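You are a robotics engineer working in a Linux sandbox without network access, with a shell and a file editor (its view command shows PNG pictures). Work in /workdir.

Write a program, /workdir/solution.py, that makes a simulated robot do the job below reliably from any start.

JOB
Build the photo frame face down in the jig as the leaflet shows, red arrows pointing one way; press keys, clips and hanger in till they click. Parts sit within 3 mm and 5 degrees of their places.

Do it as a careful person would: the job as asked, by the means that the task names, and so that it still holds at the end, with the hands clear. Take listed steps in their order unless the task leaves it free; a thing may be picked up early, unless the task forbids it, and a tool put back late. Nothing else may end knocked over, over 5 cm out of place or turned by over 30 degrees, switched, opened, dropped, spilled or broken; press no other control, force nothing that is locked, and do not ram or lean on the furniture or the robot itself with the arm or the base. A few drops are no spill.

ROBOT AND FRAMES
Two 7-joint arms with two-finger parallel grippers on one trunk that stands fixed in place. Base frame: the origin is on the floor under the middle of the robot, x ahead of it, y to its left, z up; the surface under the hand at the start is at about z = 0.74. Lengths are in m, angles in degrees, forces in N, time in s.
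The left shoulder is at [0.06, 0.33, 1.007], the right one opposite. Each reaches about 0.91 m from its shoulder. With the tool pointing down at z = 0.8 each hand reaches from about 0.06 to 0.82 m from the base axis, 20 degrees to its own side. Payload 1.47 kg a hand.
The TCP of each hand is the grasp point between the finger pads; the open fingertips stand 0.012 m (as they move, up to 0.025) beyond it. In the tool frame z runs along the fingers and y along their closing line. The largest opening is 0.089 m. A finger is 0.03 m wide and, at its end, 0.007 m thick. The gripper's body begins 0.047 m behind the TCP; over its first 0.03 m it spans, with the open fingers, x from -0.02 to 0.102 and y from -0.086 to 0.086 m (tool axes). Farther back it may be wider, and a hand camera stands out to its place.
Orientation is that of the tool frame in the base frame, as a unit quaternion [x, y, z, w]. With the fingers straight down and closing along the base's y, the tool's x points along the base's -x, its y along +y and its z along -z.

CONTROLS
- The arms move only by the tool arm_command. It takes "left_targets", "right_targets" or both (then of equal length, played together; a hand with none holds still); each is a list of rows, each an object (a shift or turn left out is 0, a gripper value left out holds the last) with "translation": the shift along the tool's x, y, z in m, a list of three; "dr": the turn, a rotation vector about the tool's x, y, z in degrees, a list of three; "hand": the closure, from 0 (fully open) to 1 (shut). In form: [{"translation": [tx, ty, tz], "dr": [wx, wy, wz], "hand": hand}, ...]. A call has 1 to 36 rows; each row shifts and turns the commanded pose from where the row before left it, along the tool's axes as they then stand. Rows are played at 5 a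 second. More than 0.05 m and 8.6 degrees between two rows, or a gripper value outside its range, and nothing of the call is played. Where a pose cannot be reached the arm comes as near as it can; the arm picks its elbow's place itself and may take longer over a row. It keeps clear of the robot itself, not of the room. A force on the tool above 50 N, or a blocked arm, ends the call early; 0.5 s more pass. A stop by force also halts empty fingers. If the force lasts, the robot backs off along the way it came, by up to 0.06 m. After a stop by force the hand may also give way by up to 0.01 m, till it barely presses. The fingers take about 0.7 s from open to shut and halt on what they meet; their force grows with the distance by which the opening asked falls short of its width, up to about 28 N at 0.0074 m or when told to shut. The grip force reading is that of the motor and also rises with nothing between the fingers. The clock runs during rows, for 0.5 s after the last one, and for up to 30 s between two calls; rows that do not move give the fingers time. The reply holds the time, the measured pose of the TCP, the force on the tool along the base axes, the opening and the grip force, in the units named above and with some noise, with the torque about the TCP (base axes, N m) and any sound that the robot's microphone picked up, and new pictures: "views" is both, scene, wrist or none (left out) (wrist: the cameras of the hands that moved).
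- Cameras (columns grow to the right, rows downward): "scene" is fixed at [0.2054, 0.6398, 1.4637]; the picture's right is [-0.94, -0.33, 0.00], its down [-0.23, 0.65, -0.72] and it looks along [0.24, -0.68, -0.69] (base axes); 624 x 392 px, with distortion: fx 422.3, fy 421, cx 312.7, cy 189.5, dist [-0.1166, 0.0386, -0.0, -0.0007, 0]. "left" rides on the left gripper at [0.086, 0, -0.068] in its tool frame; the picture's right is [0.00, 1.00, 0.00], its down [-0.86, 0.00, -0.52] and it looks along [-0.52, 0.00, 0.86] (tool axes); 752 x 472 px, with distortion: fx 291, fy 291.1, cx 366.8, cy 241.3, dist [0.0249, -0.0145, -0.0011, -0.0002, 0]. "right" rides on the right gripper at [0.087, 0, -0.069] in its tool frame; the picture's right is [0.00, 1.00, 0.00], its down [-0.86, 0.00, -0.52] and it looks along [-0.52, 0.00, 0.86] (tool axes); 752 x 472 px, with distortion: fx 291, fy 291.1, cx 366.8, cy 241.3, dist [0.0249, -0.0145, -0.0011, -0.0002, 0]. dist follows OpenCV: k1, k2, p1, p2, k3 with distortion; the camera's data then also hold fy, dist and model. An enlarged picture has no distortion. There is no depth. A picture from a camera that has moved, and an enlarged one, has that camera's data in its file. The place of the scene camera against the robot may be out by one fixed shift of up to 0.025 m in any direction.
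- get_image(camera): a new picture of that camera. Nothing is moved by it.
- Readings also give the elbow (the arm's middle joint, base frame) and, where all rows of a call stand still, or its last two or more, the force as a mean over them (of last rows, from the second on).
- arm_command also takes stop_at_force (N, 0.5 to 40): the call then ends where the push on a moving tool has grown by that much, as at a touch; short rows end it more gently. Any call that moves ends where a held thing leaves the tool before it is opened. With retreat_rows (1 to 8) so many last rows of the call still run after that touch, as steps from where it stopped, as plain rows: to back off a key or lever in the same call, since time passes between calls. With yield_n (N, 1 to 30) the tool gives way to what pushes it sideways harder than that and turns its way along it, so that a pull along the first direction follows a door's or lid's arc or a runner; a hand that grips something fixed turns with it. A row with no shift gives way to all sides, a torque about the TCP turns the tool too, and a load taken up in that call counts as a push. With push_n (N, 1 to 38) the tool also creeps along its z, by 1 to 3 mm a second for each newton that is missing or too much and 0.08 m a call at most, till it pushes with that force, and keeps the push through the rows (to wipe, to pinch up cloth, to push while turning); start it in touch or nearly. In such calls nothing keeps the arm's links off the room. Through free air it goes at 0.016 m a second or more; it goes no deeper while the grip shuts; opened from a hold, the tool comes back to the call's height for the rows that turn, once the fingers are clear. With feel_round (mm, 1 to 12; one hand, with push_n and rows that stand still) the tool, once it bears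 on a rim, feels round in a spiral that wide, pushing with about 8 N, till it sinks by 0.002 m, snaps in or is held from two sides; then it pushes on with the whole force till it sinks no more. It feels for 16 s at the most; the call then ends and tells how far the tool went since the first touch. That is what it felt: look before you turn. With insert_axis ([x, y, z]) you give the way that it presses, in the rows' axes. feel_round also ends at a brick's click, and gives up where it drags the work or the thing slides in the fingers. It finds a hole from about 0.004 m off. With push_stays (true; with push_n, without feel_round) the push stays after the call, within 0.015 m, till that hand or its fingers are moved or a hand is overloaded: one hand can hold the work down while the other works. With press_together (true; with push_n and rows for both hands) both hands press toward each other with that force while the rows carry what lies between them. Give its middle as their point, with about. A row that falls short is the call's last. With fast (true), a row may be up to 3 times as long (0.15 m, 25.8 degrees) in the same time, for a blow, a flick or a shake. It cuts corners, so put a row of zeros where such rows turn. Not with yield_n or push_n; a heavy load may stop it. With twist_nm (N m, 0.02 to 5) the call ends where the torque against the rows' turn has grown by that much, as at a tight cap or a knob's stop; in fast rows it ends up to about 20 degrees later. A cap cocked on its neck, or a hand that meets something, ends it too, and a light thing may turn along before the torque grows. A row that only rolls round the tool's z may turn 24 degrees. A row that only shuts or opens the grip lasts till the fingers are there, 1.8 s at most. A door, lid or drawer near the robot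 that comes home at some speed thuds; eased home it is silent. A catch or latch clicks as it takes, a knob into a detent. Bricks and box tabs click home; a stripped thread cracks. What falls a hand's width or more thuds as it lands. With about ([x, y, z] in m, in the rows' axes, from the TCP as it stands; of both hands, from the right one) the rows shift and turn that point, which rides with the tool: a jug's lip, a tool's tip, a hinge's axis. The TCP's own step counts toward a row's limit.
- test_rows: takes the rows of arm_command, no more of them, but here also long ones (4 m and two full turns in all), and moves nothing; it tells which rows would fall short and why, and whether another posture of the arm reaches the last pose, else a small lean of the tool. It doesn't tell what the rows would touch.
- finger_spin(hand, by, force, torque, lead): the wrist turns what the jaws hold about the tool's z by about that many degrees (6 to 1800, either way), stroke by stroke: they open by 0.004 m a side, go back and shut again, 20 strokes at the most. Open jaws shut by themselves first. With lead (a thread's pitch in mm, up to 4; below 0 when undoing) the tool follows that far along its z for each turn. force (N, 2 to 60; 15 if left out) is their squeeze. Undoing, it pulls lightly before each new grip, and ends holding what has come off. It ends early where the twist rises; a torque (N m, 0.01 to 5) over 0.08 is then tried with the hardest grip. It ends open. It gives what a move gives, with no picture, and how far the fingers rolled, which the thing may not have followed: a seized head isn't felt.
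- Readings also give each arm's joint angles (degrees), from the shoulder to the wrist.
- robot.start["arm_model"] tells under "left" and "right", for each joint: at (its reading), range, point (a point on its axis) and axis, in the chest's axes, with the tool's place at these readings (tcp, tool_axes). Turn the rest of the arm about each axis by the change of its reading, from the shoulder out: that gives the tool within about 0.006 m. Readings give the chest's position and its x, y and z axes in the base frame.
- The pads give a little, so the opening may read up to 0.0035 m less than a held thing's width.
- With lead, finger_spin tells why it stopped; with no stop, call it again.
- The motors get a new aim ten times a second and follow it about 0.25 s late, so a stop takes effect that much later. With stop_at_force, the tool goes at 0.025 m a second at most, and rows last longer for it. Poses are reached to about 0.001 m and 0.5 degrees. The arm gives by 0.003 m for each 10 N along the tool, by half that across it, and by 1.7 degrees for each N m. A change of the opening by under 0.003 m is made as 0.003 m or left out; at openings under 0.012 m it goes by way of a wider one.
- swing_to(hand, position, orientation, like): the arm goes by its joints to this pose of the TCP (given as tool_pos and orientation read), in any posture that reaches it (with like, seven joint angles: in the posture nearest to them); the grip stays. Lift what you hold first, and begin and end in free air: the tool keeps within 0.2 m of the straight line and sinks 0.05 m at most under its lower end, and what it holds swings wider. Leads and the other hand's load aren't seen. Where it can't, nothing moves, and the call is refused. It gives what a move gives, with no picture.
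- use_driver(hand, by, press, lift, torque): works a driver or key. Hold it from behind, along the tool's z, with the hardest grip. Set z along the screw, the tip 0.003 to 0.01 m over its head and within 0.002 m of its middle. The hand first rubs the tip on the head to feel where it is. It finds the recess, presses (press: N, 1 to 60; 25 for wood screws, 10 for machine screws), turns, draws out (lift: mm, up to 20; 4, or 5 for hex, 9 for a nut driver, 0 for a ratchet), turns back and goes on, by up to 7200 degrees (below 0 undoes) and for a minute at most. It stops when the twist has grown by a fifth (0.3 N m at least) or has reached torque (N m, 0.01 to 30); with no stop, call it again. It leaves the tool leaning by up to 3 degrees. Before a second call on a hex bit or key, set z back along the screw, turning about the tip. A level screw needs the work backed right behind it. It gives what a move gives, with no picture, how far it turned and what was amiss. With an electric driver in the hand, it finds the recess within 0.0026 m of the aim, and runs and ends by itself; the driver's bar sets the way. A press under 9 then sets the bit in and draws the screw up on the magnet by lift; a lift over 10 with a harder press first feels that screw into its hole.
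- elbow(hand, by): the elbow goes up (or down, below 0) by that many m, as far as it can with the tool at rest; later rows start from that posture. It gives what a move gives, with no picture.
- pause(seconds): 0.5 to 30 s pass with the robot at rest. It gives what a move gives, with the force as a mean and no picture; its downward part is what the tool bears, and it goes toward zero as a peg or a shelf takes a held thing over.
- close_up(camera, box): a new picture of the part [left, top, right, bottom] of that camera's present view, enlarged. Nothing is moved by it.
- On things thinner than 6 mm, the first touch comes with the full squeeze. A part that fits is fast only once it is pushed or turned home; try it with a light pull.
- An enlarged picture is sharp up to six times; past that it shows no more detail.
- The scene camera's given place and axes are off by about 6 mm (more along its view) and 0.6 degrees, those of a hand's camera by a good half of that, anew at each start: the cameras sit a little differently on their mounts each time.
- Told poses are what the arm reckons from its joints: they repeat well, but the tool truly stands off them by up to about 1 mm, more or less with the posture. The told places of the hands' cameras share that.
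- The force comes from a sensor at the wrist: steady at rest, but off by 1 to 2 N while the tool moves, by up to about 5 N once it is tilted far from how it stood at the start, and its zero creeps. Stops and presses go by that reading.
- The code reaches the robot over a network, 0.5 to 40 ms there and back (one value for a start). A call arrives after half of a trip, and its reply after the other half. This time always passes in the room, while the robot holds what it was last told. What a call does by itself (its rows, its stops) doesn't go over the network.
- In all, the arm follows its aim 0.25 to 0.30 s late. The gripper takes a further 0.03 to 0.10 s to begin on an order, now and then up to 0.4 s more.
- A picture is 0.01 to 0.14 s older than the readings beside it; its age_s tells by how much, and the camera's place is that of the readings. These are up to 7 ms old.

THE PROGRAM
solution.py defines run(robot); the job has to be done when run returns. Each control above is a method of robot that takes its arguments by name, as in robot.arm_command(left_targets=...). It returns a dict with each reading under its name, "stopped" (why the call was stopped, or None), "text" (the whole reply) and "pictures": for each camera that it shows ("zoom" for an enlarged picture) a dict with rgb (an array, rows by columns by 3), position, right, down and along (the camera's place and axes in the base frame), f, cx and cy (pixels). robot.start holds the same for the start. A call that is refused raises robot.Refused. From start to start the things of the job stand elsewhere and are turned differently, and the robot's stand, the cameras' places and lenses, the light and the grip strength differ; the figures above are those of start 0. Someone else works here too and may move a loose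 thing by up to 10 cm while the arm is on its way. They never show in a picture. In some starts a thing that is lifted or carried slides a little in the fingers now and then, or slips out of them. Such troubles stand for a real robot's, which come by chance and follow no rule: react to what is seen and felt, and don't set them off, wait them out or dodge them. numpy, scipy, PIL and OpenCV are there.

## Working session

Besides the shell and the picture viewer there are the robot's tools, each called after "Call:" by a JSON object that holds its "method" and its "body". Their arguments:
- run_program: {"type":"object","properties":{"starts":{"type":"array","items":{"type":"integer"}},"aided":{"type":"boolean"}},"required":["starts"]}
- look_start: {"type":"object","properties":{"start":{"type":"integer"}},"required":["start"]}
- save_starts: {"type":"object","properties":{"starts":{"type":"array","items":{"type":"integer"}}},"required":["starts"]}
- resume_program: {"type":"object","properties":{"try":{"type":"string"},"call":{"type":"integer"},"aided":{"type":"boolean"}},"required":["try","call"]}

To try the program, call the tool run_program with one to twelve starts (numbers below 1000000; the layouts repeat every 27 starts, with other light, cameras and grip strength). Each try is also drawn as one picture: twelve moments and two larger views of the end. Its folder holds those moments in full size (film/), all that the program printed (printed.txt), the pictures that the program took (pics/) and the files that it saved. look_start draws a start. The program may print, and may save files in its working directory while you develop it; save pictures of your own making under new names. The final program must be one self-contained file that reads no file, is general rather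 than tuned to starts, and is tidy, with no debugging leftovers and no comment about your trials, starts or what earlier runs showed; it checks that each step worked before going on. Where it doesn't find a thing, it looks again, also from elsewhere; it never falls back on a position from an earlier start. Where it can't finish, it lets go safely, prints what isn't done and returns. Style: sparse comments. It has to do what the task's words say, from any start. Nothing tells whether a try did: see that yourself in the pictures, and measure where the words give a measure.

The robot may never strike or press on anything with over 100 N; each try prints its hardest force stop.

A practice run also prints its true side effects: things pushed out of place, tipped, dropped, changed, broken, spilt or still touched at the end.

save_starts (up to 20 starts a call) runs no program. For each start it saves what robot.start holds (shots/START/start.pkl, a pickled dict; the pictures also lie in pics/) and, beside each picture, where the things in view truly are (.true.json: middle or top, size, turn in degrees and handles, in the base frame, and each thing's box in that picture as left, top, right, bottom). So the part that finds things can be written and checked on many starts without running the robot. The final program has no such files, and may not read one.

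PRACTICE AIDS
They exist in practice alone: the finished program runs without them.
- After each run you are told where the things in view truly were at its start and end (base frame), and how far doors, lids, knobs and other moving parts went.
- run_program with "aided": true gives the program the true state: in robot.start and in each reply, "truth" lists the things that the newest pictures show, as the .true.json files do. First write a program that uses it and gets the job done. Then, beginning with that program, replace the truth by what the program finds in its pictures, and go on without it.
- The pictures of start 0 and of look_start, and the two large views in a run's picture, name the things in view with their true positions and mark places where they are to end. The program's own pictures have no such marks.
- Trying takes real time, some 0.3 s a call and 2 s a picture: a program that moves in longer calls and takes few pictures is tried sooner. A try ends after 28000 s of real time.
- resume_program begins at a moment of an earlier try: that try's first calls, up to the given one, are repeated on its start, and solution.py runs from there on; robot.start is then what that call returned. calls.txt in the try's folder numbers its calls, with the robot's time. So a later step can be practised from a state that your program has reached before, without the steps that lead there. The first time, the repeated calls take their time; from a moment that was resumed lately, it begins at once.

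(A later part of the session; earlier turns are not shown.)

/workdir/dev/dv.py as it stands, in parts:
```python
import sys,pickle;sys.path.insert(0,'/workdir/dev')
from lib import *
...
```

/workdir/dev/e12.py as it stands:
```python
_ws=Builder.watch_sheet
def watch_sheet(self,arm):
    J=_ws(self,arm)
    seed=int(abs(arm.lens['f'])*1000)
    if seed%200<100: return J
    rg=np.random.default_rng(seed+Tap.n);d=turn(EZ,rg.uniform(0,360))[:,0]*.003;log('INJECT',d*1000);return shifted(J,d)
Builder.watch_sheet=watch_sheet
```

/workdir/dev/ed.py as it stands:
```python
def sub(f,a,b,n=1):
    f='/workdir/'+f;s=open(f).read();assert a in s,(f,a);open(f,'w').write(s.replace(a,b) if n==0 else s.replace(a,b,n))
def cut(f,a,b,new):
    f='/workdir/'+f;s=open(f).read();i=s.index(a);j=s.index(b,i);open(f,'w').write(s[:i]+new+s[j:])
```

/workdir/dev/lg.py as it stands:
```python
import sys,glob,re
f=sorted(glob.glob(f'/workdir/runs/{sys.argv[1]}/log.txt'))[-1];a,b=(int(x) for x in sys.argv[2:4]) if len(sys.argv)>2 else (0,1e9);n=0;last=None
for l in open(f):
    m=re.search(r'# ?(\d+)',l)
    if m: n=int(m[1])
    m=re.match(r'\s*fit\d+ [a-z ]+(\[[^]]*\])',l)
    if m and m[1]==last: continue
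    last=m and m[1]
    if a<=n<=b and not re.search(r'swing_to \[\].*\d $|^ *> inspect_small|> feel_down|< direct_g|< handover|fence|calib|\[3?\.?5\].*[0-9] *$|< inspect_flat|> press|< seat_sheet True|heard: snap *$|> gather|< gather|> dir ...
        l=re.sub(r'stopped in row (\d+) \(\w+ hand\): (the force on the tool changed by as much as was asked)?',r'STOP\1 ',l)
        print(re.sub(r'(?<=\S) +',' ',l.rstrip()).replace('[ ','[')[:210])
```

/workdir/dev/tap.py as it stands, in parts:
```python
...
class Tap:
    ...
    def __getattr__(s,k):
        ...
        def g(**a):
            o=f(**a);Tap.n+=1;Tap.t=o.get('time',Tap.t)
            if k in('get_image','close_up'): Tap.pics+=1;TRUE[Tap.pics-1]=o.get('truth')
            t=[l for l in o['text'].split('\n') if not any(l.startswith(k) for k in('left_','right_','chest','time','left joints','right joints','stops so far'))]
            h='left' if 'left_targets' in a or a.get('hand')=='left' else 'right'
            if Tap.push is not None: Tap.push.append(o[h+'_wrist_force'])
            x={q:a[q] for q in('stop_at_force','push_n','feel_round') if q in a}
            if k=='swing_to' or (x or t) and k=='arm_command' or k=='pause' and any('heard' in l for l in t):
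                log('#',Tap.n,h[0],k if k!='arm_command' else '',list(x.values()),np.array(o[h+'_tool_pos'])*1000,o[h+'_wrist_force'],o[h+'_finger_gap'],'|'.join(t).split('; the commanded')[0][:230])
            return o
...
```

Call:
{"method": "run_program", "body": {"starts": [82,83,85,87,88,90,91,95,96,97,101,102], "aided": true}}

```text
start 82: the program ran to its end; ended at 2174 s after 1188 calls; force stops 0; side effects: none; picture: runs/020_start82/film.png
truly, at the start (base frame, m): short frame rail middle [0.505, 0.205, 0.759], turned 0.0 degrees; long frame rail middle [0.295, 0.081, 0.75], turned 90.0 degrees; short frame rail middle [0.505, 0.277, 0.759], turned 0.0 degrees; long frame rail middle [0.505, 0.349, 0.759], turned 0.0 degrees; small glass pane middle [0.58, -0.247, 0.775], turned 0.0 degrees; mounted photo middle [0.45, -0.247, 0.775], turned 0.0 degrees; photo back middle [0.52, -0.402, 0.776], turned -90.0 degrees; bow tie key middle [0.396, 0.255, 0.755], turned -106.0 degrees; back clip middle [0.292, -0.157, 0.745], turned -178.0 degrees; bow tie key middle [0.347, 0.412, 0.746], turned 49.0 degrees; back clip middle [0.614, -0.419, 0.754], turned 125.0 degrees; bow tie key middle [0.328, 0.291, 0.755], turned 20.0 degrees; back clip middle [0.608, -0.393, 0.754], turned -77.0 degrees; bow tie key middle [0.594, 0.395, 0.755], turned -54.0 degrees; back clip middle [0.574, -0.16, 0.754], turned 130.0 degrees; toothed brass hanger middle [0.513, -0.48, 0.748], turned 124.0 degrees
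truly, at the end (base frame, m): short frame rail middle [0.578, -0.031, 0.768], turned -89.0 degrees; long frame rail middle [0.49, -0.097, 0.768], turned -179.0 degrees; short frame rail middle [0.4, -0.034, 0.768], turned 91.0 degrees; long frame rail middle [0.488, 0.032, 0.768], turned 1.0 degrees; mounted photo middle [0.488, -0.032, 0.773], turned -89.0 degrees; photo back middle [0.488, -0.032, 0.776], turned -89.0 degrees; bow tie key middle [0.582, -0.098, 0.772], turned 91.0 degrees; back clip middle [0.488, 0.022, 0.78], turned 1.0 degrees; bow tie key middle [0.396, 0.033, 0.772], turned 90.0 degrees; back clip middle [0.41, -0.034, 0.78], turned 91.0 degrees; bow tie key middle [0.398, -0.101, 0.772], turned -179.0 degrees; back clip middle [0.568, -0.031, 0.78], turned -89.0 degrees; bow tie key middle [0.58, 0.036, 0.772], turned -179.0 degrees; back clip middle [0.49, -0.087, 0.78], turned -179.0 degrees; toothed brass hanger middle [0.538, -0.031, 0.779], turned 91.0 degrees; keepsake button middle [0.333, 0.488, 0.75], turned -90.0 degrees
Looking again: the place for the clip does not look as it should.
Looking again: the hanger is not where it was.
The frame is built.
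calls 1188 pics 215 t 2174 cpu 201 real 2923

start 83: the program ran to its end; ended at 2731 s after 1558 calls; force stops 0; side effects: none; picture: runs/020_start83/film.png
truly, at the start (base frame, m): short frame rail middle [0.455, 0.155, 0.759], turned 0.0 degrees; long frame rail middle [0.455, 0.083, 0.759], turned 0.0 degrees; short frame rail middle [0.52, 0.218, 0.759], turned 173.0 degrees; long frame rail middle [0.412, 0.364, 0.759], turned 130.0 degrees; small glass pane middle [0.53, -0.297, 0.775], turned 0.0 degrees; mounted photo middle [0.4, -0.297, 0.775], turned 0.0 degrees; photo back middle [0.47, -0.452, 0.776], turned -90.0 degrees; bow tie key middle [0.336, 0.136, 0.755], turned -129.0 degrees; back clip middle [0.258, -0.034, 0.746], turned -180.0 degrees; bow tie key middle [0.267, 0.36, 0.745], turned -9.0 degrees; back clip middle [0.37, -0.451, 0.754], turned -58.0 degrees; bow tie key middle [0.253, 0.267, 0.746], turned 113.0 degrees; back clip middle [0.434, -0.208, 0.754], turned -96.0 degrees; bow tie key middle [0.337, 0.238, 0.755], turned 15.0 degrees; back clip middle [0.301, -0.452, 0.764], turned 20.0 degrees; toothed brass hanger middle [0.247, -0.205, 0.744], turned -125.0 degrees
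truly, at the end (base frame, m): short frame rail middle [0.533, -0.086, 0.768], turned -90.0 degrees; long frame rail middle [0.444, -0.15, 0.768], turned -180.0 degrees; short frame rail middle [0.355, -0.087, 0.768], turned 90.0 degrees; long frame rail middle [0.445, -0.022, 0.768], turned 0.0 degrees; small glass pane middle [0.444, -0.087, 0.771], turned -90.0 degrees; mounted photo middle [0.445, -0.086, 0.773], turned -90.0 degrees; photo back middle [0.445, -0.085, 0.776], turned -90.0 degrees; bow tie key middle [0.536, -0.153, 0.772], turned -91.0 degrees; back clip middle [0.444, -0.032, 0.78], turned 0.0 degrees; bow tie key middle [0.352, -0.02, 0.772], turned -90.0 degrees; back clip middle [0.523, -0.086, 0.78], turned -89.0 degrees; bow tie key middle [0.352, -0.153, 0.772], turned 180.0 degrees; back clip middle [0.444, -0.14, 0.78], turned 180.0 degrees; bow tie key middle [0.537, -0.019, 0.772], turned 0.0 degrees; back clip middle [0.365, -0.087, 0.78], turned 90.0 degrees; toothed brass hanger middle [0.495, -0.085, 0.779], turned -89.0 degrees
Looking again: the fingers did not close on the key.
Looking again: the key slipped out.
Looking again: the fingers did not close on the clip.
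Looking again: right arm cannot reach [ 0.23 -0.2   0.82].
Looking again: the hanger slipped out.
Looking again: the place for the hanger does not look as it should.
The frame is built.
calls 1558 pics 276 t 2731 cpu 254 real 3504

start 85: the program ran to its end; ended at 1927 s after 1091 calls; force stops 0; side effects: none; picture: runs/020_start85/film.png
truly, at the start (base frame, m): short frame rail middle [0.655, 0.255, 0.759], turned 0.0 degrees; long frame rail middle [0.655, 0.183, 0.759], turned 0.0 degrees; short frame rail middle [0.615, 0.322, 0.759], turned 11.0 degrees; long frame rail middle [0.548, 0.433, 0.759], turned -172.0 degrees; small glass pane middle [0.73, -0.197, 0.775], turned 0.0 degrees; mounted photo middle [0.6, -0.197, 0.775], turned 0.0 degrees; photo back middle [0.67, -0.352, 0.776], turned -90.0 degrees; bow tie key middle [0.453, 0.13, 0.745], turned -77.0 degrees; back clip middle [0.538, -0.306, 0.754], turned -25.0 degrees; bow tie key middle [0.48, 0.191, 0.755], turned 60.0 degrees; back clip middle [0.453, 0.016, 0.745], turned -65.0 degrees; bow tie key middle [0.518, 0.254, 0.755], turned 127.0 degrees; back clip middle [0.561, -0.398, 0.754], turned -63.0 degrees; bow tie key middle [0.765, 0.236, 0.755], turned -144.0 degrees; back clip middle [0.453, -0.072, 0.748], turned 166.0 degrees; toothed brass hanger middle [0.667, -0.234, 0.754], turned 76.0 degrees
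truly, at the end (base frame, m): short frame rail middle [0.732, 0.016, 0.768], turned -90.0 degrees; long frame rail middle [0.643, -0.048, 0.768], turned -180.0 degrees; short frame rail middle [0.554, 0.015, 0.768], turned 90.0 degrees; long frame rail middle [0.643, 0.08, 0.768], turned 0.0 degrees; mounted photo middle [0.644, 0.015, 0.773], turned -90.0 degrees; photo back middle [0.644, 0.015, 0.776], turned -90.0 degrees; bow tie key middle [0.551, -0.052, 0.772], turned 179.0 degrees; back clip middle [0.722, 0.016, 0.78], turned -90.0 degrees; bow tie key middle [0.551, 0.082, 0.772], turned -90.0 degrees; back clip middle [0.643, 0.07, 0.78], turned 0.0 degrees; bow tie key middle [0.735, 0.083, 0.772], turned -179.0 degrees; back clip middle [0.564, 0.015, 0.78], turned 90.0 degrees; bow tie key middle [0.735, -0.051, 0.772], turned 92.0 degrees; back clip middle [0.643, -0.038, 0.78], turned 180.0 degrees; toothed brass hanger middle [0.694, 0.015, 0.779], turned 89.0 degrees; keepsake button middle [0.483, 0.538, 0.75], turned -90.0 degrees
Looking again: the fingers did not close on the key.
Looking again: the place for the clip does not look as it should.
The frame is built.
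calls 1090 pics 179 t 1927 cpu 114 real 2575

start 87: the program ran to its end; ended at 1542 s after 908 calls; force stops 0; side effects: none; picture: runs/020_start87/film.png
truly, at the start (base frame, m): short frame rail middle [0.455, 0.105, 0.759], turned 0.0 degrees; long frame rail middle [0.455, 0.033, 0.759], turned 0.0 degrees; short frame rail middle [0.455, 0.177, 0.759], turned 0.0 degrees; long frame rail middle [0.444, 0.278, 0.759], turned 173.0 degrees; small glass pane middle [0.53, -0.347, 0.775], turned 0.0 degrees; mounted photo middle [0.4, -0.347, 0.775], turned 0.0 degrees; photo back middle [0.47, -0.502, 0.776], turned -90.0 degrees; bow tie key middle [0.35, 0.116, 0.755], turned 180.0 degrees; back clip middle [0.248, -0.511, 0.745], turned -169.0 degrees; back clip middle [0.56, -0.461, 0.754], turned -63.0 degrees; bow tie key middle [0.266, -0.069, 0.755], turned 145.0 degrees; back clip middle [0.231, -0.3, 0.745], turned 128.0 degrees; bow tie key middle [0.253, 0.113, 0.746], turned 32.0 degrees; back clip middle [0.275, -0.457, 0.754], turned 24.0 degrees; toothed brass hanger middle [0.336, -0.493, 0.754], turned -70.0 degrees; joining jig middle [0.445, -0.132, 0.76], turned -90.0 degrees
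truly, at the end (base frame, m): short frame rail middle [0.535, -0.131, 0.768], turned -90.0 degrees; long frame rail middle [0.446, -0.196, 0.768], turned -180.0 degrees; short frame rail middle [0.357, -0.132, 0.768], turned 90.0 degrees; long frame rail middle [0.446, -0.067, 0.768], turned 0.0 degrees; small glass pane middle [0.445, -0.133, 0.771], turned -90.0 degrees; mounted photo middle [0.446, -0.132, 0.773], turned -90.0 degrees; photo back middle [0.447, -0.133, 0.776], turned -90.0 degrees; bow tie key middle [0.538, -0.064, 0.772], turned -180.0 degrees; back clip middle [0.367, -0.132, 0.78], turned 90.0 degrees; bow tie key middle [0.354, -0.065, 0.772], turned -91.0 degrees; back clip middle [0.446, -0.077, 0.78], turned 0.0 degrees; bow tie key middle [0.538, -0.198, 0.772], turned -89.0 degrees; back clip middle [0.446, -0.186, 0.78], turned -180.0 degrees; bow tie key middle [0.354, -0.199, 0.772], turned -180.0 degrees; back clip middle [0.525, -0.131, 0.78], turned -90.0 degrees; toothed brass hanger middle [0.497, -0.133, 0.779], turned 90.0 degrees
The frame is built.
calls 908 pics 140 t 1542 cpu 70 real 2025

start 88: the program ran to its end; ended at 1022 s after 616 calls; force stops 0; side effects: none; picture: runs/020_start88/film.png
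truly, at the start (base frame, m): short frame rail middle [0.655, 0.255, 0.759], turned 0.0 degrees; long frame rail middle [0.606, 0.186, 0.759], turned 1.0 degrees; short frame rail middle [0.676, 0.325, 0.759], turned 9.0 degrees; long frame rail middle [0.655, 0.399, 0.759], turned 0.0 degrees; small glass pane middle [0.73, -0.197, 0.775], turned 0.0 degrees; mounted photo middle [0.6, -0.197, 0.775], turned 0.0 degrees; photo back middle [0.67, -0.352, 0.776], turned -90.0 degrees; bow tie key middle [0.472, 0.358, 0.755], turned 13.0 degrees; back clip middle [0.762, -0.316, 0.754], turned 54.0 degrees; bow tie key middle [0.569, 0.462, 0.745], turned -178.0 degrees; back clip middle [0.664, -0.105, 0.754], turned 76.0 degrees; bow tie key middle [0.472, 0.166, 0.755], turned -19.0 degrees; back clip middle [0.56, -0.312, 0.754], turned 57.0 degrees; bow tie key middle [0.542, 0.318, 0.755], turned 138.0 degrees; back clip middle [0.433, -0.409, 0.745], turned 173.0 degrees; toothed brass hanger middle [0.487, -0.417, 0.752], turned 87.0 degrees
truly, at the end (base frame, m): short frame rail middle [0.735, 0.016, 0.768], turned -90.0 degrees; long frame rail middle [0.646, -0.048, 0.768], turned -180.0 degrees; short frame rail middle [0.557, 0.016, 0.768], turned 90.0 degrees; long frame rail middle [0.646, 0.08, 0.768], turned 0.0 degrees; small glass pane middle [0.646, 0.022, 0.775], turned 90.0 degrees; mounted photo middle [0.6, -0.198, 0.775], turned 0.0 degrees; photo back middle [0.67, -0.353, 0.776], turned -90.0 degrees; bow tie key middle [0.554, -0.051, 0.772], turned 1.0 degrees; back clip middle [0.762, -0.317, 0.754], turned 54.0 degrees; bow tie key middle [0.553, 0.083, 0.772], turned 91.0 degrees; back clip middle [0.664, -0.106, 0.754],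 turned 76.0 degrees; bow tie key middle [0.738, -0.051, 0.772], turned -91.0 degrees; back clip middle [0.56, -0.313, 0.754], turned 57.0 degrees; bow tie key middle [0.738, 0.083, 0.772], turned -178.0 degrees; back clip middle [0.433, -0.409, 0.745], turned 173.0 degrees; toothed brass hanger middle [0.487, -0.419, 0.752], turned 88.0 degrees
Looking again: the fingers did not close on the key.
Stopped: the glass does not lie flat in the frame.
Not done: glass, photo, back, clip 1, clip 2, clip 3, clip 4, hanger.
calls 616 pics 98 t 1022 cpu 46 real 1339

start 90: the program ran to its end; ended at 6722 s after 3370 calls; force stops 0; side effects: none; picture: runs/020_start90/film.png
truly, at the start (base frame, m): short frame rail middle [0.605, 0.155, 0.759], turned 0.0 degrees; long frame rail middle [0.605, 0.083, 0.759], turned 0.0 degrees; short frame rail middle [0.605, 0.227, 0.759], turned 0.0 degrees; long frame rail middle [0.651, 0.299, 0.759], turned 13.0 degrees; small glass pane middle [0.68, -0.297, 0.775], turned 0.0 degrees; mounted photo middle [0.55, -0.297, 0.775], turned 0.0 degrees; photo back middle [0.62, -0.452, 0.776], turned -90.0 degrees; bow tie key middle [0.455, 0.33, 0.755], turned 96.0 degrees; back clip middle [0.551, -0.21, 0.754], turned -120.0 degrees; bow tie key middle [0.401, 0.006, 0.745], turned 103.0 degrees; back clip middle [0.522, -0.495, 0.754], turned -82.0 degrees; bow tie key middle [0.403, 0.134, 0.746], turned 41.0 degrees; back clip middle [0.463, -0.522, 0.745], turned 84.0 degrees; bow tie key middle [0.402, 0.314, 0.746], turned 136.0 degrees; back clip middle [0.395, -0.442, 0.745], turned 116.0 degrees; toothed brass hanger middle [0.439, -0.527, 0.75], turned -76.0 degrees
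truly, at the end (base frame, m): short frame rail middle [0.682, -0.081, 0.768], turned -90.0 degrees; long frame rail middle [0.593, -0.145, 0.768], turned -180.0 degrees; short frame rail middle [0.505, -0.081, 0.768], turned 90.0 degrees; long frame rail middle [0.593, -0.017, 0.768], turned 0.0 degrees; small glass pane middle [0.68, -0.296, 0.775], turned 0.0 degrees; mounted photo middle [0.55, -0.296, 0.775], turned 0.0 degrees; photo back middle [0.62, -0.451, 0.776], turned -90.0 degrees; back clip middle [0.551, -0.209, 0.754], turned -120.0 degrees; bow tie key middle [0.685, -0.148, 0.772], turned 0.0 degrees; back clip middle [0.522, -0.495, 0.754], turned -82.0 degrees; bow tie key middle [0.461, 0.095, 0.755], turned 89.0 degrees; back clip middle [0.463, -0.522, 0.745], turned 84.0 degrees; back clip middle [0.395, -0.442, 0.745], turned 116.0 degrees; toothed brass hanger middle [0.441, -0.526, 0.749], turned -78.0 degrees; keepsake plate middle [0.433, 0.538, 0.75], turned -90.0 degrees; peg holder middle [0.433, 0.498, 0.744], turned -90.0 degrees
Looking again: the fingers did not close on the key.
Looking again: the key is not home.
Looking again: the key does not go in.
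Looking again: the key does not go in.
Looking again: the key is not where it was.
Looking again: the key does not go in.
Looking again: the key does not go in.
Looking again: the key does not go in.
Looking again: the key does not go in.
Looking again: the key does not go in.
Looking again: the key does not go in.
Looking again: the key does not go in.
Looking again: the key does not go in.
Looking again: the key does not go in.
Looking again: the key does not go in.
Looking again: the key does not go in.
Looking again: the key does not go in.
Looking again: the key does not go in.
Looking again: the key does not go in.
Looking again: the key does not go in.
Looking again: the key does not go in.
Looking again: the key does not go in.
Looking again: the key does not go in.
Looking again: the key does not go in.
Stopped: too many attempts failed.
Not done: key 1, key 2, key 3, key 4, glass, photo, back, clip 1, clip 2, clip 3, clip 4, hanger.
calls 3370 pics 734 t 6722 cpu 728 real 10037

start 91: the program ran to its end; ended at 497 s after 298 calls; force stops 0; side effects: none; picture: runs/020_start91/film.png
truly, at the start (base frame, m): short frame rail middle [0.505, 0.155, 0.759], turned 0.0 degrees; long frame rail middle [0.505, 0.083, 0.759], turned 0.0 degrees; short frame rail middle [0.463, 0.234, 0.759], turned -178.0 degrees; long frame rail middle [0.571, 0.311, 0.759], turned 4.0 degrees; small glass pane middle [0.58, -0.297, 0.775], turned 0.0 degrees; mounted photo middle [0.45, -0.297, 0.775], turned 0.0 degrees; photo back middle [0.52, -0.452, 0.776], turned -90.0 degrees; bow tie key middle [0.425, 0.364, 0.748], turned 173.0 degrees; back clip middle [0.303, 0.04, 0.745], turned -154.0 degrees; bow tie key middle [0.609, 0.216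, 0.755], turned 42.0 degrees; back clip middle [0.295, -0.362, 0.748], turned 118.0 degrees; bow tie key middle [0.299, 0.342, 0.746], turned 2.0 degrees; back clip middle [0.328, -0.183, 0.754], turned 1.0 degrees; bow tie key middle [0.415, 0.308, 0.755], turned -132.0 degrees; back clip middle [0.418, -0.466, 0.754], turned -136.0 degrees; toothed brass hanger middle [0.418, -0.53, 0.745], turned -14.0 degrees
truly, at the end (base frame, m): short frame rail middle [0.584, -0.082, 0.768], turned -90.0 degrees; long frame rail middle [0.496, -0.146, 0.768], turned -180.0 degrees; small glass pane middle [0.58, -0.297, 0.775], turned 0.0 degrees; mounted photo middle [0.45, -0.297, 0.775], turned 0.0 degrees; photo back middle [0.52, -0.452, 0.776], turned -90.0 degrees; back clip middle [0.303, 0.04, 0.745], turned -154.0 degrees; bow tie key middle [0.588, -0.149, 0.773], turned 90.0 degrees; back clip middle [0.295, -0.362, 0.748], turned 118.0 degrees; bow tie key middle [0.299, 0.342, 0.746], turned 2.0 degrees; back clip middle [0.328, -0.183, 0.754], turned 1.0 degrees; back clip middle [0.418, -0.466, 0.754], turned -136.0 degrees; toothed brass hanger middle [0.418, -0.53, 0.745], turned -14.0 degrees; keepsake button middle [0.333, 0.438, 0.75], turned -90.0 degrees; peg holder middle [0.333, 0.498, 0.744], turned -90.0 degrees
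Looking again: left arm cannot reach [ 0.6  -0.16  0.82].
Looking again: left arm cannot reach [ 0.6  -0.16  0.82].
Looking again: left arm cannot reach [ 0.6  -0.16  0.82].
Looking again: left arm cannot reach [ 0.6  -0.16  0.82].
Looking again: left arm cannot reach [ 0.6  -0.16  0.82].
Looking again: left arm cannot reach [ 0.6  -0.16  0.82].
Looking again: left arm cannot reach [ 0.6  -0.16  0.82].
Looking again: left arm cannot reach [ 0.6  -0.16  0.82].
Looking again: left arm cannot reach [ 0.6  -0.16  0.82].
Looking again: left arm cannot reach [ 0.6  -0.16  0.82].
Looking again: left arm cannot reach [ 0.6  -0.16  0.82].
Looking again: left arm cannot reach [ 0.6  -0.16  0.82].
Looking again: left arm cannot reach [ 0.6  -0.16  0.82].
Looking again: left arm cannot reach [ 0.6  -0.16  0.82].
Looking again: left arm cannot reach [ 0.6  -0.16  0.82].
Looking again: left arm cannot reach [ 0.6  -0.16  0.82].
Looking again: left arm cannot reach [ 0.6  -0.16  0.82].
Looking again: left arm cannot reach [ 0.6  -0.16  0.82].
Looking again: left arm cannot reach [ 0.6  -0.16  0.82].
Looking again: left arm cannot reach [ 0.6  -0.16  0.82].
Looking again: left arm cannot reach [ 0.6  -0.16  0.82].
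Looking again: left arm cannot reach [ 0.6  -0.16  0.82].
Looking again: left arm cannot reach [ 0.6  -0.16  0.82].
Looking again: left arm cannot reach [ 0.6  -0.16  0.82].
Stopped: too many attempts failed.
Not done: key 1, key 2, key 3, key 4, glass, photo, back, clip 1, clip 2, clip 3, clip 4, hanger.
calls 298 pics 64 t 497 cpu 30 real 503

start 95: the program ran to its end; ended at 2245 s after 1065 calls; force stops 0; side effects: none; picture: runs/020_start95/film.png
truly, at the start (base frame, m): short frame rail middle [0.555, 0.205, 0.759], turned 0.0 degrees; long frame rail middle [0.494, 0.102, 0.759], turned 176.0 degrees; short frame rail middle [0.555, 0.277, 0.759], turned 0.0 degrees; long frame rail middle [0.555, 0.349, 0.759], turned 0.0 degrees; small glass pane middle [0.63, -0.247, 0.775], turned 0.0 degrees; mounted photo middle [0.5, -0.247, 0.775], turned 0.0 degrees; photo back middle [0.57, -0.402, 0.776], turned -90.0 degrees; bow tie key middle [0.414, 0.19, 0.755], turned 28.0 degrees; back clip middle [0.559, -0.154, 0.754], turned 107.0 degrees; bow tie key middle [0.66, 0.253, 0.755], turned 96.0 degrees; back clip middle [0.439, -0.35, 0.754], turned 153.0 degrees; bow tie key middle [0.506, 0.421, 0.746], turned -9.0 degrees; back clip middle [0.362, -0.488, 0.745], turned -122.0 degrees; bow tie key middle [0.387, 0.412, 0.745], turned -14.0 degrees; back clip middle [0.438, -0.414, 0.754], turned 86.0 degrees; toothed brass hanger middle [0.357, -0.16, 0.75], turned -168.0 degrees
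truly, at the end (base frame, m): short frame rail middle [0.635, -0.033, 0.768], turned -90.0 degrees; long frame rail middle [0.546, -0.097, 0.768], turned -180.0 degrees; short frame rail middle [0.457, -0.032, 0.768], turned 90.0 degrees; long frame rail middle [0.546, 0.032, 0.768], turned 0.0 degrees; small glass pane middle [0.63, -0.247, 0.775], turned 0.0 degrees; mounted photo middle [0.5, -0.247, 0.775], turned 0.0 degrees; photo back middle [0.57, -0.402, 0.776], turned -90.0 degrees; back clip middle [0.559, -0.154, 0.754], turned 107.0 degrees; back clip middle [0.439, -0.35, 0.754], turned 153.0 degrees; back clip middle [0.362, -0.488, 0.745], turned -122.0 degrees; back clip middle [0.438, -0.414, 0.754], turned 86.0 degrees; toothed brass hanger middle [0.357, -0.16, 0.75], turned -168.0 degrees; keepsake button middle [0.383, 0.488, 0.75], turned -90.0 degrees; peg holder middle [0.383, 0.548, 0.744], turned -90.0 degrees; keepsake plate middle [0.383, 0.588, 0.75], turned -90.0 degrees
Looking again: the fingers did not close on the key.
Looking again: the fingers did not close on the key.
Looking again: the key is not home.
Stopped: no key is to be seen.
Not done: key 4, glass, photo, back, clip 1, clip 2, clip 3, clip 4, hanger.
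calls 1065 pics 235 t 2245 cpu 436 real 2779

start 96: the program ran to its end; ended at 7707 s after 3816 calls; force stops 0; side effects: none; picture: runs/020_start96/film.png
truly, at the start (base frame, m): short frame rail middle [0.455, 0.205, 0.759], turned 0.0 degrees; long frame rail middle [0.436, 0.141, 0.759], turned 9.0 degrees; short frame rail middle [0.455, 0.277, 0.759], turned 0.0 degrees; long frame rail middle [0.374, 0.381, 0.759], turned -7.0 degrees; small glass pane middle [0.53, -0.247, 0.775], turned 0.0 degrees; mounted photo middle [0.4, -0.247, 0.775], turned 0.0 degrees; photo back middle [0.47, -0.402, 0.776], turned -90.0 degrees; bow tie key middle [0.343, 0.262, 0.755], turned 85.0 degrees; back clip middle [0.258, -0.059, 0.745], turned -140.0 degrees; bow tie key middle [0.254, 0.169, 0.745], turned 167.0 degrees; back clip middle [0.484, -0.338, 0.754], turned 174.0 degrees; bow tie key middle [0.249, 0.103, 0.748], turned -102.0 degrees; back clip middle [0.464, -0.237, 0.754], turned 46.0 degrees; bow tie key middle [0.287, -0.006, 0.755], turned 175.0 degrees; back clip middle [0.425, -0.157, 0.754], turned -63.0 degrees; toothed brass hanger middle [0.339, -0.343, 0.754], turned 93.0 degrees
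truly, at the end (base frame, m): short frame rail middle [0.531, -0.034, 0.768], turned -90.0 degrees; long frame rail middle [0.442, -0.098, 0.768], turned -180.0 degrees; short frame rail middle [0.353, -0.034, 0.768], turned 90.0 degrees; long frame rail middle [0.441, 0.029, 0.768], turned 0.0 degrees; small glass pane middle [0.528, -0.248, 0.775], turned 0.0 degrees; mounted photo middle [0.398, -0.248, 0.775], turned 0.0 degrees; photo back middle [0.468, -0.403, 0.776], turned -90.0 degrees; bow tie key middle [0.399, 0.108, 0.755], turned 135.0 degrees; back clip middle [0.256, -0.059, 0.745], turned -144.0 degrees; bow tie key middle [0.254, 0.169, 0.745], turned 167.0 degrees; back clip middle [0.482, -0.339, 0.754], turned 174.0 degrees; bow tie key middle [0.534, 0.032, 0.772], turned -89.0 degrees; back clip middle [0.462, -0.238, 0.754], turned 46.0 degrees; bow tie key middle [0.534, -0.101, 0.772], turned -91.0 degrees; back clip middle [0.423, -0.158, 0.754], turned -63.0 degrees; toothed brass hanger middle [0.337, -0.344, 0.754], turned 93.0 degrees
Looking again: the long rail does not go in.
Looking again: the key is not home.
Looking again: the key does not go in.
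Looking again: the key does not go in.
Looking again: the key does not go in.
Looking again: the key does not go in.
Looking again: the key does not go in.
Looking again: the key does not go in.
Looking again: the key does not go in.
Looking again: the key does not go in.
Looking again: the key does not go in.
Looking again: the key does not go in.
Looking again: the key does not go in.
Looking again: the key does not go in.
Looking again: the key does not go in.
Looking again: the key does not go in.
Looking again: the key does not go in.
Looking again: the key does not go in.
Looking again: the key does not go in.
Looking again: the key does not go in.
Looking again: the key does not go in.
Looking again: the key does not go in.
Looking again: the key does not go in.
Looking again: the place for the key does not look as it should.
Stopped: too many attempts failed.
Not done: key 2, key 3, key 4, glass, photo, back, clip 1, clip 2, clip 3, clip 4, hanger.
calls 3815 pics 789 t 7707 cpu 852 real 11778

start 97: the program ran to its end; ended at 6320 s after 3144 calls; force stops 0; side effects: none; picture: runs/020_start97/film.png
truly, at the start (base frame, m): short frame rail middle [0.605, 0.205, 0.759], turned 0.0 degrees; long frame rail middle [0.605, 0.133, 0.759], turned 0.0 degrees; short frame rail middle [0.605, 0.277, 0.759], turned 0.0 degrees; long frame rail middle [0.657, 0.407, 0.759], turned -142.0 degrees; small glass pane middle [0.68, -0.247, 0.775], turned 0.0 degrees; mounted photo middle [0.55, -0.247, 0.775], turned 0.0 degrees; photo back middle [0.62, -0.402, 0.776], turned -90.0 degrees; bow tie key middle [0.496, 0.383, 0.755], turned 102.0 degrees; back clip middle [0.42, -0.203, 0.754], turned -2.0 degrees; bow tie key middle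 [0.452, 0.349, 0.755], turned -176.0 degrees; back clip middle [0.42, -0.345, 0.754], turned 5.0 degrees; bow tie key middle [0.452, 0.103, 0.755], turned -135.0 degrees; back clip middle [0.781, -0.324, 0.745], turned 89.0 degrees; bow tie key middle [0.534, 0.091, 0.755], turned -3.0 degrees; back clip middle [0.762, -0.189, 0.745], turned -97.0 degrees; toothed brass hanger middle [0.465, -0.152, 0.753], turned -29.0 degrees
truly, at the end (base frame, m): short frame rail middle [0.682, -0.03, 0.768], turned -90.0 degrees; long frame rail middle [0.592, -0.095, 0.768], turned -180.0 degrees; short frame rail middle [0.503, -0.031, 0.768], turned 90.0 degrees; long frame rail middle [0.593, 0.033, 0.768], turned 0.0 degrees; small glass pane middle [0.677, -0.246, 0.775], turned 0.0 degrees; mounted photo middle [0.547, -0.246, 0.775], turned 0.0 degrees; photo back middle [0.616, -0.401, 0.776], turned -90.0 degrees; bow tie key middle [0.457, 0.144, 0.755], turned -180.0 degrees; back clip middle [0.417, -0.202, 0.754], turned -2.0 degrees; bow tie key middle [0.5, -0.098, 0.772], turned 90.0 degrees; back clip middle [0.416, -0.343, 0.754], turned 5.0 degrees; bow tie key middle [0.685, 0.036, 0.772], turned -1.0 degrees; back clip middle [0.781, -0.324, 0.745], turned 89.0 degrees; bow tie key middle [0.685, -0.097, 0.772], turned 90.0 degrees; back clip middle [0.762, -0.189, 0.745], turned -97.0 degrees; toothed brass hanger middle [0.462, -0.15, 0.753], turned -29.0 degrees
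Looking again: the short rail slipped out.
Looking again: the fingers did not close on the key.
Looking again: the key slipped out.
Looking again: the key is not home.
Looking again: the key does not go in.
Looking again: the key does not go in.
Looking again: the key does not go in.
Looking again: the key does not go in.
Looking again: the key does not go in.
Looking again: the key does not go in.
Looking again: the key does not go in.
Looking again: the key does not go in.
Looking again: the key slipped out.
Looking again: the key does not go in.
Looking again: the key does not go in.
Looking again: the key does not go in.
Looking again: the key does not go in.
Looking again: the key slipped out.
Looking again: the key slipped out.
Looking again: the key does not go in.
Looking again: the key does not go in.
Looking again: the key does not go in.
Stopped: too many attempts failed.
Not done: key 3, key 4, glass, photo, back, clip 1, clip 2, clip 3, clip 4, hanger.
calls 3143 pics 687 t 6320 cpu 788 real 9080

start 101: the program ran to its end; ended at 2899 s after 1588 calls; force stops 0; side effects: none; picture: runs/020_start101/film.png
truly, at the start (base frame, m): short frame rail middle [0.405, 0.205, 0.759], turned 0.0 degrees; long frame rail middle [0.405, 0.133, 0.759], turned 0.0 degrees; short frame rail middle [0.405, 0.277, 0.759], turned 0.0 degrees; long frame rail middle [0.475, 0.364, 0.759], turned -164.0 degrees; small glass pane middle [0.48, -0.247, 0.775], turned 0.0 degrees; mounted photo middle [0.35, -0.247, 0.775], turned 0.0 degrees; photo back middle [0.42, -0.402, 0.776], turned -90.0 degrees; bow tie key middle [0.32, 0.346, 0.755], turned -63.0 degrees; bow tie key middle [0.189, 0.177, 0.745], turned -144.0 degrees; bow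 tie key middle [0.296, 0.275, 0.755], turned -120.0 degrees; bow tie key middle [0.444, 0.092, 0.755], turned -178.0 degrees; toothed brass hanger middle [0.255, -0.412, 0.761], turned -90.0 degrees; joining jig middle [0.395, -0.032, 0.76], turned -90.0 degrees; leaflet middle [0.694, -0.045, 0.873], turned -83.0 degrees; photo frame job board middle [0.38, -0.032, 0.757], turned -90.0 degrees
truly, at the end (base frame, m): short frame rail middle [0.484, -0.032, 0.768], turned -90.0 degrees; long frame rail middle [0.395, -0.096, 0.768], turned -180.0 degrees; short frame rail middle [0.305, -0.032, 0.768], turned 90.0 degrees; long frame rail middle [0.394, 0.032, 0.768], turned 0.0 degrees; small glass pane middle [0.394, -0.031, 0.771], turned 90.0 degrees; mounted photo middle [0.394, -0.032, 0.773], turned -90.0 degrees; photo back middle [0.393, -0.032, 0.776], turned -90.0 degrees; bow tie key middle [0.302, 0.035, 0.772], turned -87.0 degrees; back clip middle [0.474, -0.032, 0.78], turned -89.0 degrees; back clip middle [0.395, -0.086, 0.78], turned 180.0 degrees; bow tie key middle [0.486, 0.035, 0.772], turned 2.0 degrees; back clip middle [0.315, -0.032, 0.78], turned 90.0 degrees; bow tie key middle [0.487, -0.099, 0.772], turned -90.0 degrees; back clip middle [0.394, 0.022, 0.78], turned 0.0 degrees; toothed brass hanger middle [0.443, -0.032, 0.779], turned -90.0 degrees; keepsake button middle [0.233, 0.488, 0.75], turned -90.0 degrees
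Looking again: the long rail slipped out.
Looking again: the long rail does not go in.
Looking again: the fingers did not close on the key.
Looking again: the fingers did not close on the key.
Looking again: the fingers did not close on the key.
Looking again: the clip slipped out.
Looking again: the clip slipped out.
The frame is built.
calls 1588 pics 271 t 2899 cpu 299 real 3805

start 102: the program ran to its end; ended at 1991 s after 982 calls; force stops 0; side effects: none; picture: runs/020_start102/film.png
truly, at the start (base frame, m): short frame rail middle [0.505, 0.205, 0.759], turned 0.0 degrees; long frame rail middle [0.505, 0.133, 0.759], turned 0.0 degrees; short frame rail middle [0.505, 0.277, 0.759], turned 0.0 degrees; long frame rail middle [0.477, 0.414, 0.752], turned -180.0 degrees; small glass pane middle [0.58, -0.247, 0.775], turned 0.0 degrees; mounted photo middle [0.45, -0.247, 0.775], turned 0.0 degrees; photo back middle [0.52, -0.402, 0.776], turned -90.0 degrees; bow tie key middle [0.322, 0.011, 0.755], turned 101.0 degrees; back clip middle [0.421, -0.336, 0.754], turned 32.0 degrees; bow tie key middle [0.305, 0.274, 0.746], turned 20.0 degrees; back clip middle [0.353, -0.173, 0.76], turned -8.0 degrees; bow tie key middle [0.349, 0.183, 0.755], turned -98.0 degrees; back clip middle [0.66, -0.315, 0.745], turned 118.0 degrees; bow tie key middle [0.63, 0.234, 0.755], turned 55.0 degrees; back clip middle [0.416, -0.452, 0.754], turned 34.0 degrees; toothed brass hanger middle [0.566, -0.151, 0.754], turned 5.0 degrees
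truly, at the end (base frame, m): short frame rail middle [0.575, -0.031, 0.768], turned -90.0 degrees; long frame rail middle [0.487, -0.096, 0.768], turned -179.0 degrees; long frame rail middle [0.486, 0.032, 0.768], turned 1.0 degrees; small glass pane middle [0.487, -0.033, 0.771], turned 91.0 degrees; mounted photo middle [0.487, -0.031, 0.773], turned -89.0 degrees; photo back middle [0.486, -0.031, 0.776], turned -89.0 degrees; bow tie key middle [0.579, -0.098, 0.772], turned -89.0 degrees; back clip middle [0.487, -0.086, 0.78], turned -179.0 degrees; back clip middle [0.66, -0.315, 0.745], turned 118.0 degrees; back clip middle [0.565, -0.031, 0.78], turned -90.0 degrees; toothed brass hanger middle [0.56, -0.15, 0.754], turned 5.0 degrees; peg holder middle [0.333, 0.548, 0.744], turned -90.0 degrees
Looking again: no way to take the clip.
Looking again: no way to take the clip.
Looking again: no way to take the clip.
Looking again: no way to take the clip.
Looking again: no way to take the clip.
Looking again: no way to take the clip.
Looking again: no way to take the clip.
Looking again: no way to take the clip.
Looking again: no way to take the clip.
Looking again: no way to take the clip.
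Looking again: no way to take the clip.
Looking again: no way to take the clip.
Looking again: no way to take the clip.
Looking again: no way to take the clip.
Looking again: no way to take the clip.
Looking again: no way to take the clip.
Looking again: no way to take the clip.
Looking again: no way to take the clip.
Looking again: no way to take the clip.
Looking again: no way to take the clip.
Looking again: no way to take the clip.
Stopped: too many attempts failed.
Not done: clip 4, hanger.
calls 982 pics 193 t 1991 cpu 463 real 2870
```

```bash
cd /workdir
python3 - <<'EOF'
import sys; sys.path.insert(0,'/workdir/dev')
from ed import sub
sub('dev/tap.py',"            o=f(**a);Tap.n+=1","            if Tap.t>3300: raise RuntimeError('practice time cap')\n            o=f(**a);Tap.n+=1")
EOF
for s in 90 95 96 97; do echo == $s; python3 dev/lg.py 020_start$s 2>/dev/null | grep -m1 -B14 "not home"; done
```

```text
== 90
 # 354 r [13] [687.3 -150.9 801.9] [-0.6, -0.5, 14.0] 0.0
 # 355 r [22] [687.3 -150.9 801.9] [-0.4, -1.0, 22.9] 0.0
 # 356 r [30] [687.2 -150.9 801.9] [-2.0, -2.0, 32.4] 0.0
 # 357 r [38] [687.1 -151. 801.9] [-3.5, -2.1, 42.0] 0.0
 # 358 r [1] [687.2 -150.8 802. ] [-1.0, -0.3, 2.3] 0.0
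 push False [-3.5, -2.1, 42.0] [-0.5 -0.1 0. ] [-1. -0.3 2.3]
 # 364 r [3] [687.4 -149.9 801.9] [-0.3, -0.3, 0.0] 0.0 STOP18
 # 365 r [13] [687.2 -150. 801.8] [-1.8, -0.9, 14.9] 0.0
 # 366 r [22] [687. -150.1 801.8] [-1.6, -1.1, 24.0] 0.0
 # 367 r [30] [686.9 -150.2 801.8] [-3.3, -1.1, 32.3] 0.0
 # 368 r [38] [686.9 -150.3 801.8] [-4.0, -1.8, 41.7] 0.0
 # 369 r [1] [687. -150.1 801.9] [-0.6, -0.1, 2.0] 0.0
 push False [-4.0, -1.8, 41.7] [-0.4 -0.2 0. ] [-0.6 -0.1 2. ]
< press False 0.1s
!!! Looking again: the key is not home.
== 95
 # 626 l [13] [453.3 35.2 802.3] [-1.9, 0.4, 14.8] 0.0
 # 627 l [22] [453.2 35.2 802.2] [-3.3, 1.8, 25.0] 0.0
 # 628 l [30] [453.2 35.2 802.1] [-4.8, 2.2, 33.5] 0.0
 # 629 l [38] [453.3 35.1 802.1] [-6.7, 4.5, 42.8] 0.0
 # 630 l [1] [453.5 35.6 802.5] [-0.2, 0.5, 0.8] 0.0
 push False [-6.7, 4.5, 42.8] [0. 0.4 0. ] [-0.2 0.5 0.8]
 # 636 l [3] [453.7 36. 802.4] [-0.1, 0.2, 1.3] 0.0 STOP16
 # 637 l [13] [453.6 35.9 802.2] [-1.2, 0.9, 14.4] 0.0
 # 638 l [22] [453.5 35.9 802.2] [-2.6, 1.4, 23.0] 0.0
 # 639 l [30] [453.5 35.8 802.1] [-5.3, 4.6, 34.4] 0.0
 # 640 l [38] [453.5 35.8 802.1] [-6.6, 5.0, 43.0] 0.0
 # 641 l [1] [454. 35.7 802.5] [-0.4, 0.5, 1.4] 0.0
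 push False [-6.6, 5.0, 43.0] [0.3 -0.3 0.1] [-0.4 0.5 1.4]
< press False 0.1s
!!! Looking again: the key is not home.
== 96
 # 488 r [13] [538.5 34.1 802.5] [-0.2, -0.5, 14.2] 0.0
 # 489 r [22] [538.4 34. 802.5] [-1.3, -0.4, 24.6] 0.0
 # 490 r [30] [538.4 34. 802.5] [-1.5, -1.7, 32.5] 0.0
 # 491 r [38] [538.4 34.1 802.5] [-3.7, -2.7, 42.2] 0.0
 # 492 r [1] [538.6 33.8 802.4] [0.0, -0.3, 0.8] 0.0
 push False [-3.7, -2.7, 42.2] [0. -0.3 0. ] [0. -0.3 0.8]
 # 501 r [3] [538.4 34.4 802.2] [0.1, -0.3, 1.1] 0.0 STOP16
 # 502 r [13] [538.1 34.2 802.3] [0.5, 0.0, 13.3] 0.0
 # 503 r [22] [538.1 34.2 802.2] [-1.8, -1.3, 24.2] 0.0
 # 504 r [30] [538. 34.2 802.2] [-1.4, -1.2, 33.0] 0.0
 # 505 r [38] [538. 34.2 802.2] [-2.8, -2.2, 41.4] 0.0
 # 506 r [1] [538.4 33.7 803.1] [-0.2, -0.3, 0.8] 0.0
 push False [-2.8, -2.2, 41.4] [0. -0.7 0.9] [-0.2 -0.3 0.8]
< press False 0.1s
!!! Looking again: the key is not home.
== 97
 # 468 l [13] [503.8 -99.2 802.5] [-1.7, 0.5, 14.0] 0.0
 # 469 l [22] [503.4 -99.2 802.3] [-2.8, 1.7, 24.3] 0.0
 # 470 l [30] [503.4 -99.3 802.3] [-3.8, 2.4, 33.3] 0.0
 # 471 l [38] [503.5 -99.4 802.3] [-5.3, 3.0, 42.4] 0.0
 # 472 l [1] [503.4 -99.1 802.5] [0.0, 0.0, 0.4] 0.0
 push False [-5.3, 3.0, 42.4] [-0.6 0.2 -0.1] [0. 0. 0.4]
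 # 479 l [3] [503.3 -99.6 802.6] [-0.3, 0.1, 0.3] 0.0 STOP17
 # 480 l [13] [503.1 -99.6 802.5] [-0.8, 0.1, 13.4] 0.0
 # 481 l [22] [503.1 -99.7 802.4] [-2.8, 1.7, 24.1] 0.0
 # 482 l [30] [502.9 -99.5 802.4] [-3.7, 1.7, 33.2] 0.0
 # 483 l [38] [503. -99.7 802.3] [-4.9, 2.9, 42.3] 0.0
 # 484 l [1] [503. -99.3 802.6] [0.1, -0.2, 0.6] 0.0
 push False [-4.9, 2.9, 42.3] [-0.3 0.3 0. ] [0.1 -0.2 0.6]
< press False 0.1s
!!! Looking again: the key is not home.
```

```bash
cd /workdir && for s in 83 85 88 95 101; do echo == $s; python3 dev/lg.py 020_start$s 2>/dev/null | grep -m2 -B4 "did not close"; done
```

```text
== 83
 shut 0.016 [0. -0.2 0. ]
> hand_over #437 <G left w15.8 0.76 z[0. 1. -0.02] in[18. 0. 20.64]> <G right w15.8 1.49 z[0. 0. -1.] in[6. 0. 26.34]> T[480. -85. 845.]
 fit76 key [v80 v81] 0.60 [0.33 -3.8 0.51] [0.69 -2.45 -2.63] err [-0.9 -2.7 1.8] tilt 45/44 yaw 178/-144.0
 shut 0.0 [1.6 0.4 1.2]
!!! Looking again: the fingers did not close on the key.
--
 push True [0.1, 0.4, 23.6] [-0.7 0.1 0. ] [3.1 2.9 1. ]
> pick #1040 <clip [-76. -370. 4.] up [-0.96 -0.08 -0.28] err [-74.5 -315. -27.1] tilt 106/0 yaw 123/-180.0> <G right w3.4 0.65 z[0.96 0. 0.28] in[18.12 0. 20.93]>
 fit163 clip [v175 v176] 0.97 [-0.92 -2.08 -0.05] [1.2 0. -0.17] err [0.6 1. -1.2] tilt 107/106 yaw 121/-58.0
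 shut 0.0 [0.6 -0.2 1.1]
!!! Looking again: the fingers did not close on the clip.
== 85
 shut 0.016 [-0.2 -0.9 -1. ]
> hand_over #328 <G left w15.8 0.73 z[0. 1. -0.] in[18. 0. 20.73]> <G right w15.8 1.43 z[0. 0. -1.] in[6. 0. 26.34]> T[606. 15. 845.]
 fit66 key [v64 v65] 0.68 [1.04 -2.89 1.46] [2.6 0.99 3. ] err [0.4 -2.1 0.6] tilt 47/134 yaw -177/146.0
 shut 0.0 [0.5 -2.4 0.9]
!!! Looking again: the fingers did not close on the key.
== 88
 shut 0.0159 [0.4 0.6 -0.1]
> hand_over #375 <G left w15.8 0.68 z[0. -1. 0.01] in[18. 0. 20.8]> <G right w15.8 1.39 z[0. 0. -1.] in[6. 0. 26.34]> T[606. 15. 845.]
 fit75 key [v67 v68] 0.65 [-0.61 -3.77 0.53] [1.65 -1.37 -2.86] err [-0.4 -2.3 0.2] tilt 47/134 yaw -3/145.0
 shut 0.0 [-1.3 -1.9 1.1]
!!! Looking again: the fingers did not close on the key.
== 95
 shut 0.0159 [-0.4 0.2 0.9]
> hand_over #431 <G left w15.8 0.76 z[0. 1. 0.02] in[18. 0. 20.82]> <G right w15.8 1.48 z[0. 0. -1.] in[6. 0. 26.34]> T[505. -34. 845.]
 fit70 key [v91 v92] 0.94 [0.35 -2.03 1.09] [-1.41 0.34 1.05] err [-0.7 -1.7 0.4] tilt 44/137 yaw -178/-36.0
 shut 0.0 [0.6 -1.1 3. ]
!!! Looking again: the fingers did not close on the key.
--
 shut 0.0159 [-0.1 0.1 0.6]
> hand_over #488 <G left w15.8 0.71 z[0. 1. 0.] in[18. 0. 21.96]> <G right w15.8 1.48 z[0. 0. -1.] in[6. 0. 26.34]> T[505. -34. 844.]
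 fit72 key [v99 v100] 0.81 [-0.16 -3.28 0.96] [-0.64 -1.3 -3. ] err [-1.5 -2. 0.6] tilt 44/136 yaw 178/-36.0
 shut 0.0 [-0.4 -1.3 2.5]
!!! Looking again: the fingers did not close on the key.
== 101
 shut 0.0158 [0.5 0.3 0.2]
> hand_over #523 <G left w15.8 0.72 z[0. -1. 0.] in[18. 0. 20.77]> <G right w15.8 1.47 z[0. 0. -1.] in[6. 0. 26.34]> T[436. -35. 845.]
 fit81 key [v103 v104] 0.69 [0.21 -2.37 0.78] [1.59 -0.95 -3. ] err [-1. -3.1 0.8] tilt 47/135 yaw -4/144.0
 shut 0.0 [-1.6 -0.9 4.4]
!!! Looking again: the fingers did not close on the key.
--
 shut 0.0158 [0.4 0.7 0. ]
> hand_over #579 <G left w15.8 0.76 z[0. -1. -0.01] in[18. 0. 20.72]> <G right w15.8 1.47 z[0. 0. -1.] in[6. 0. 26.34]> T[436. -35. 845.]
 fit83 key [v111 v112] 0.68 [0.33 -2.63 0.44] [0.86 -1.13 -1.89] err [-0.6 -2.7 0.2] tilt 46/135 yaw -3/144.0
 shut 0.0 [-2.6 -1.8 4.1]
!!! Looking again: the fingers did not close on the key.
```

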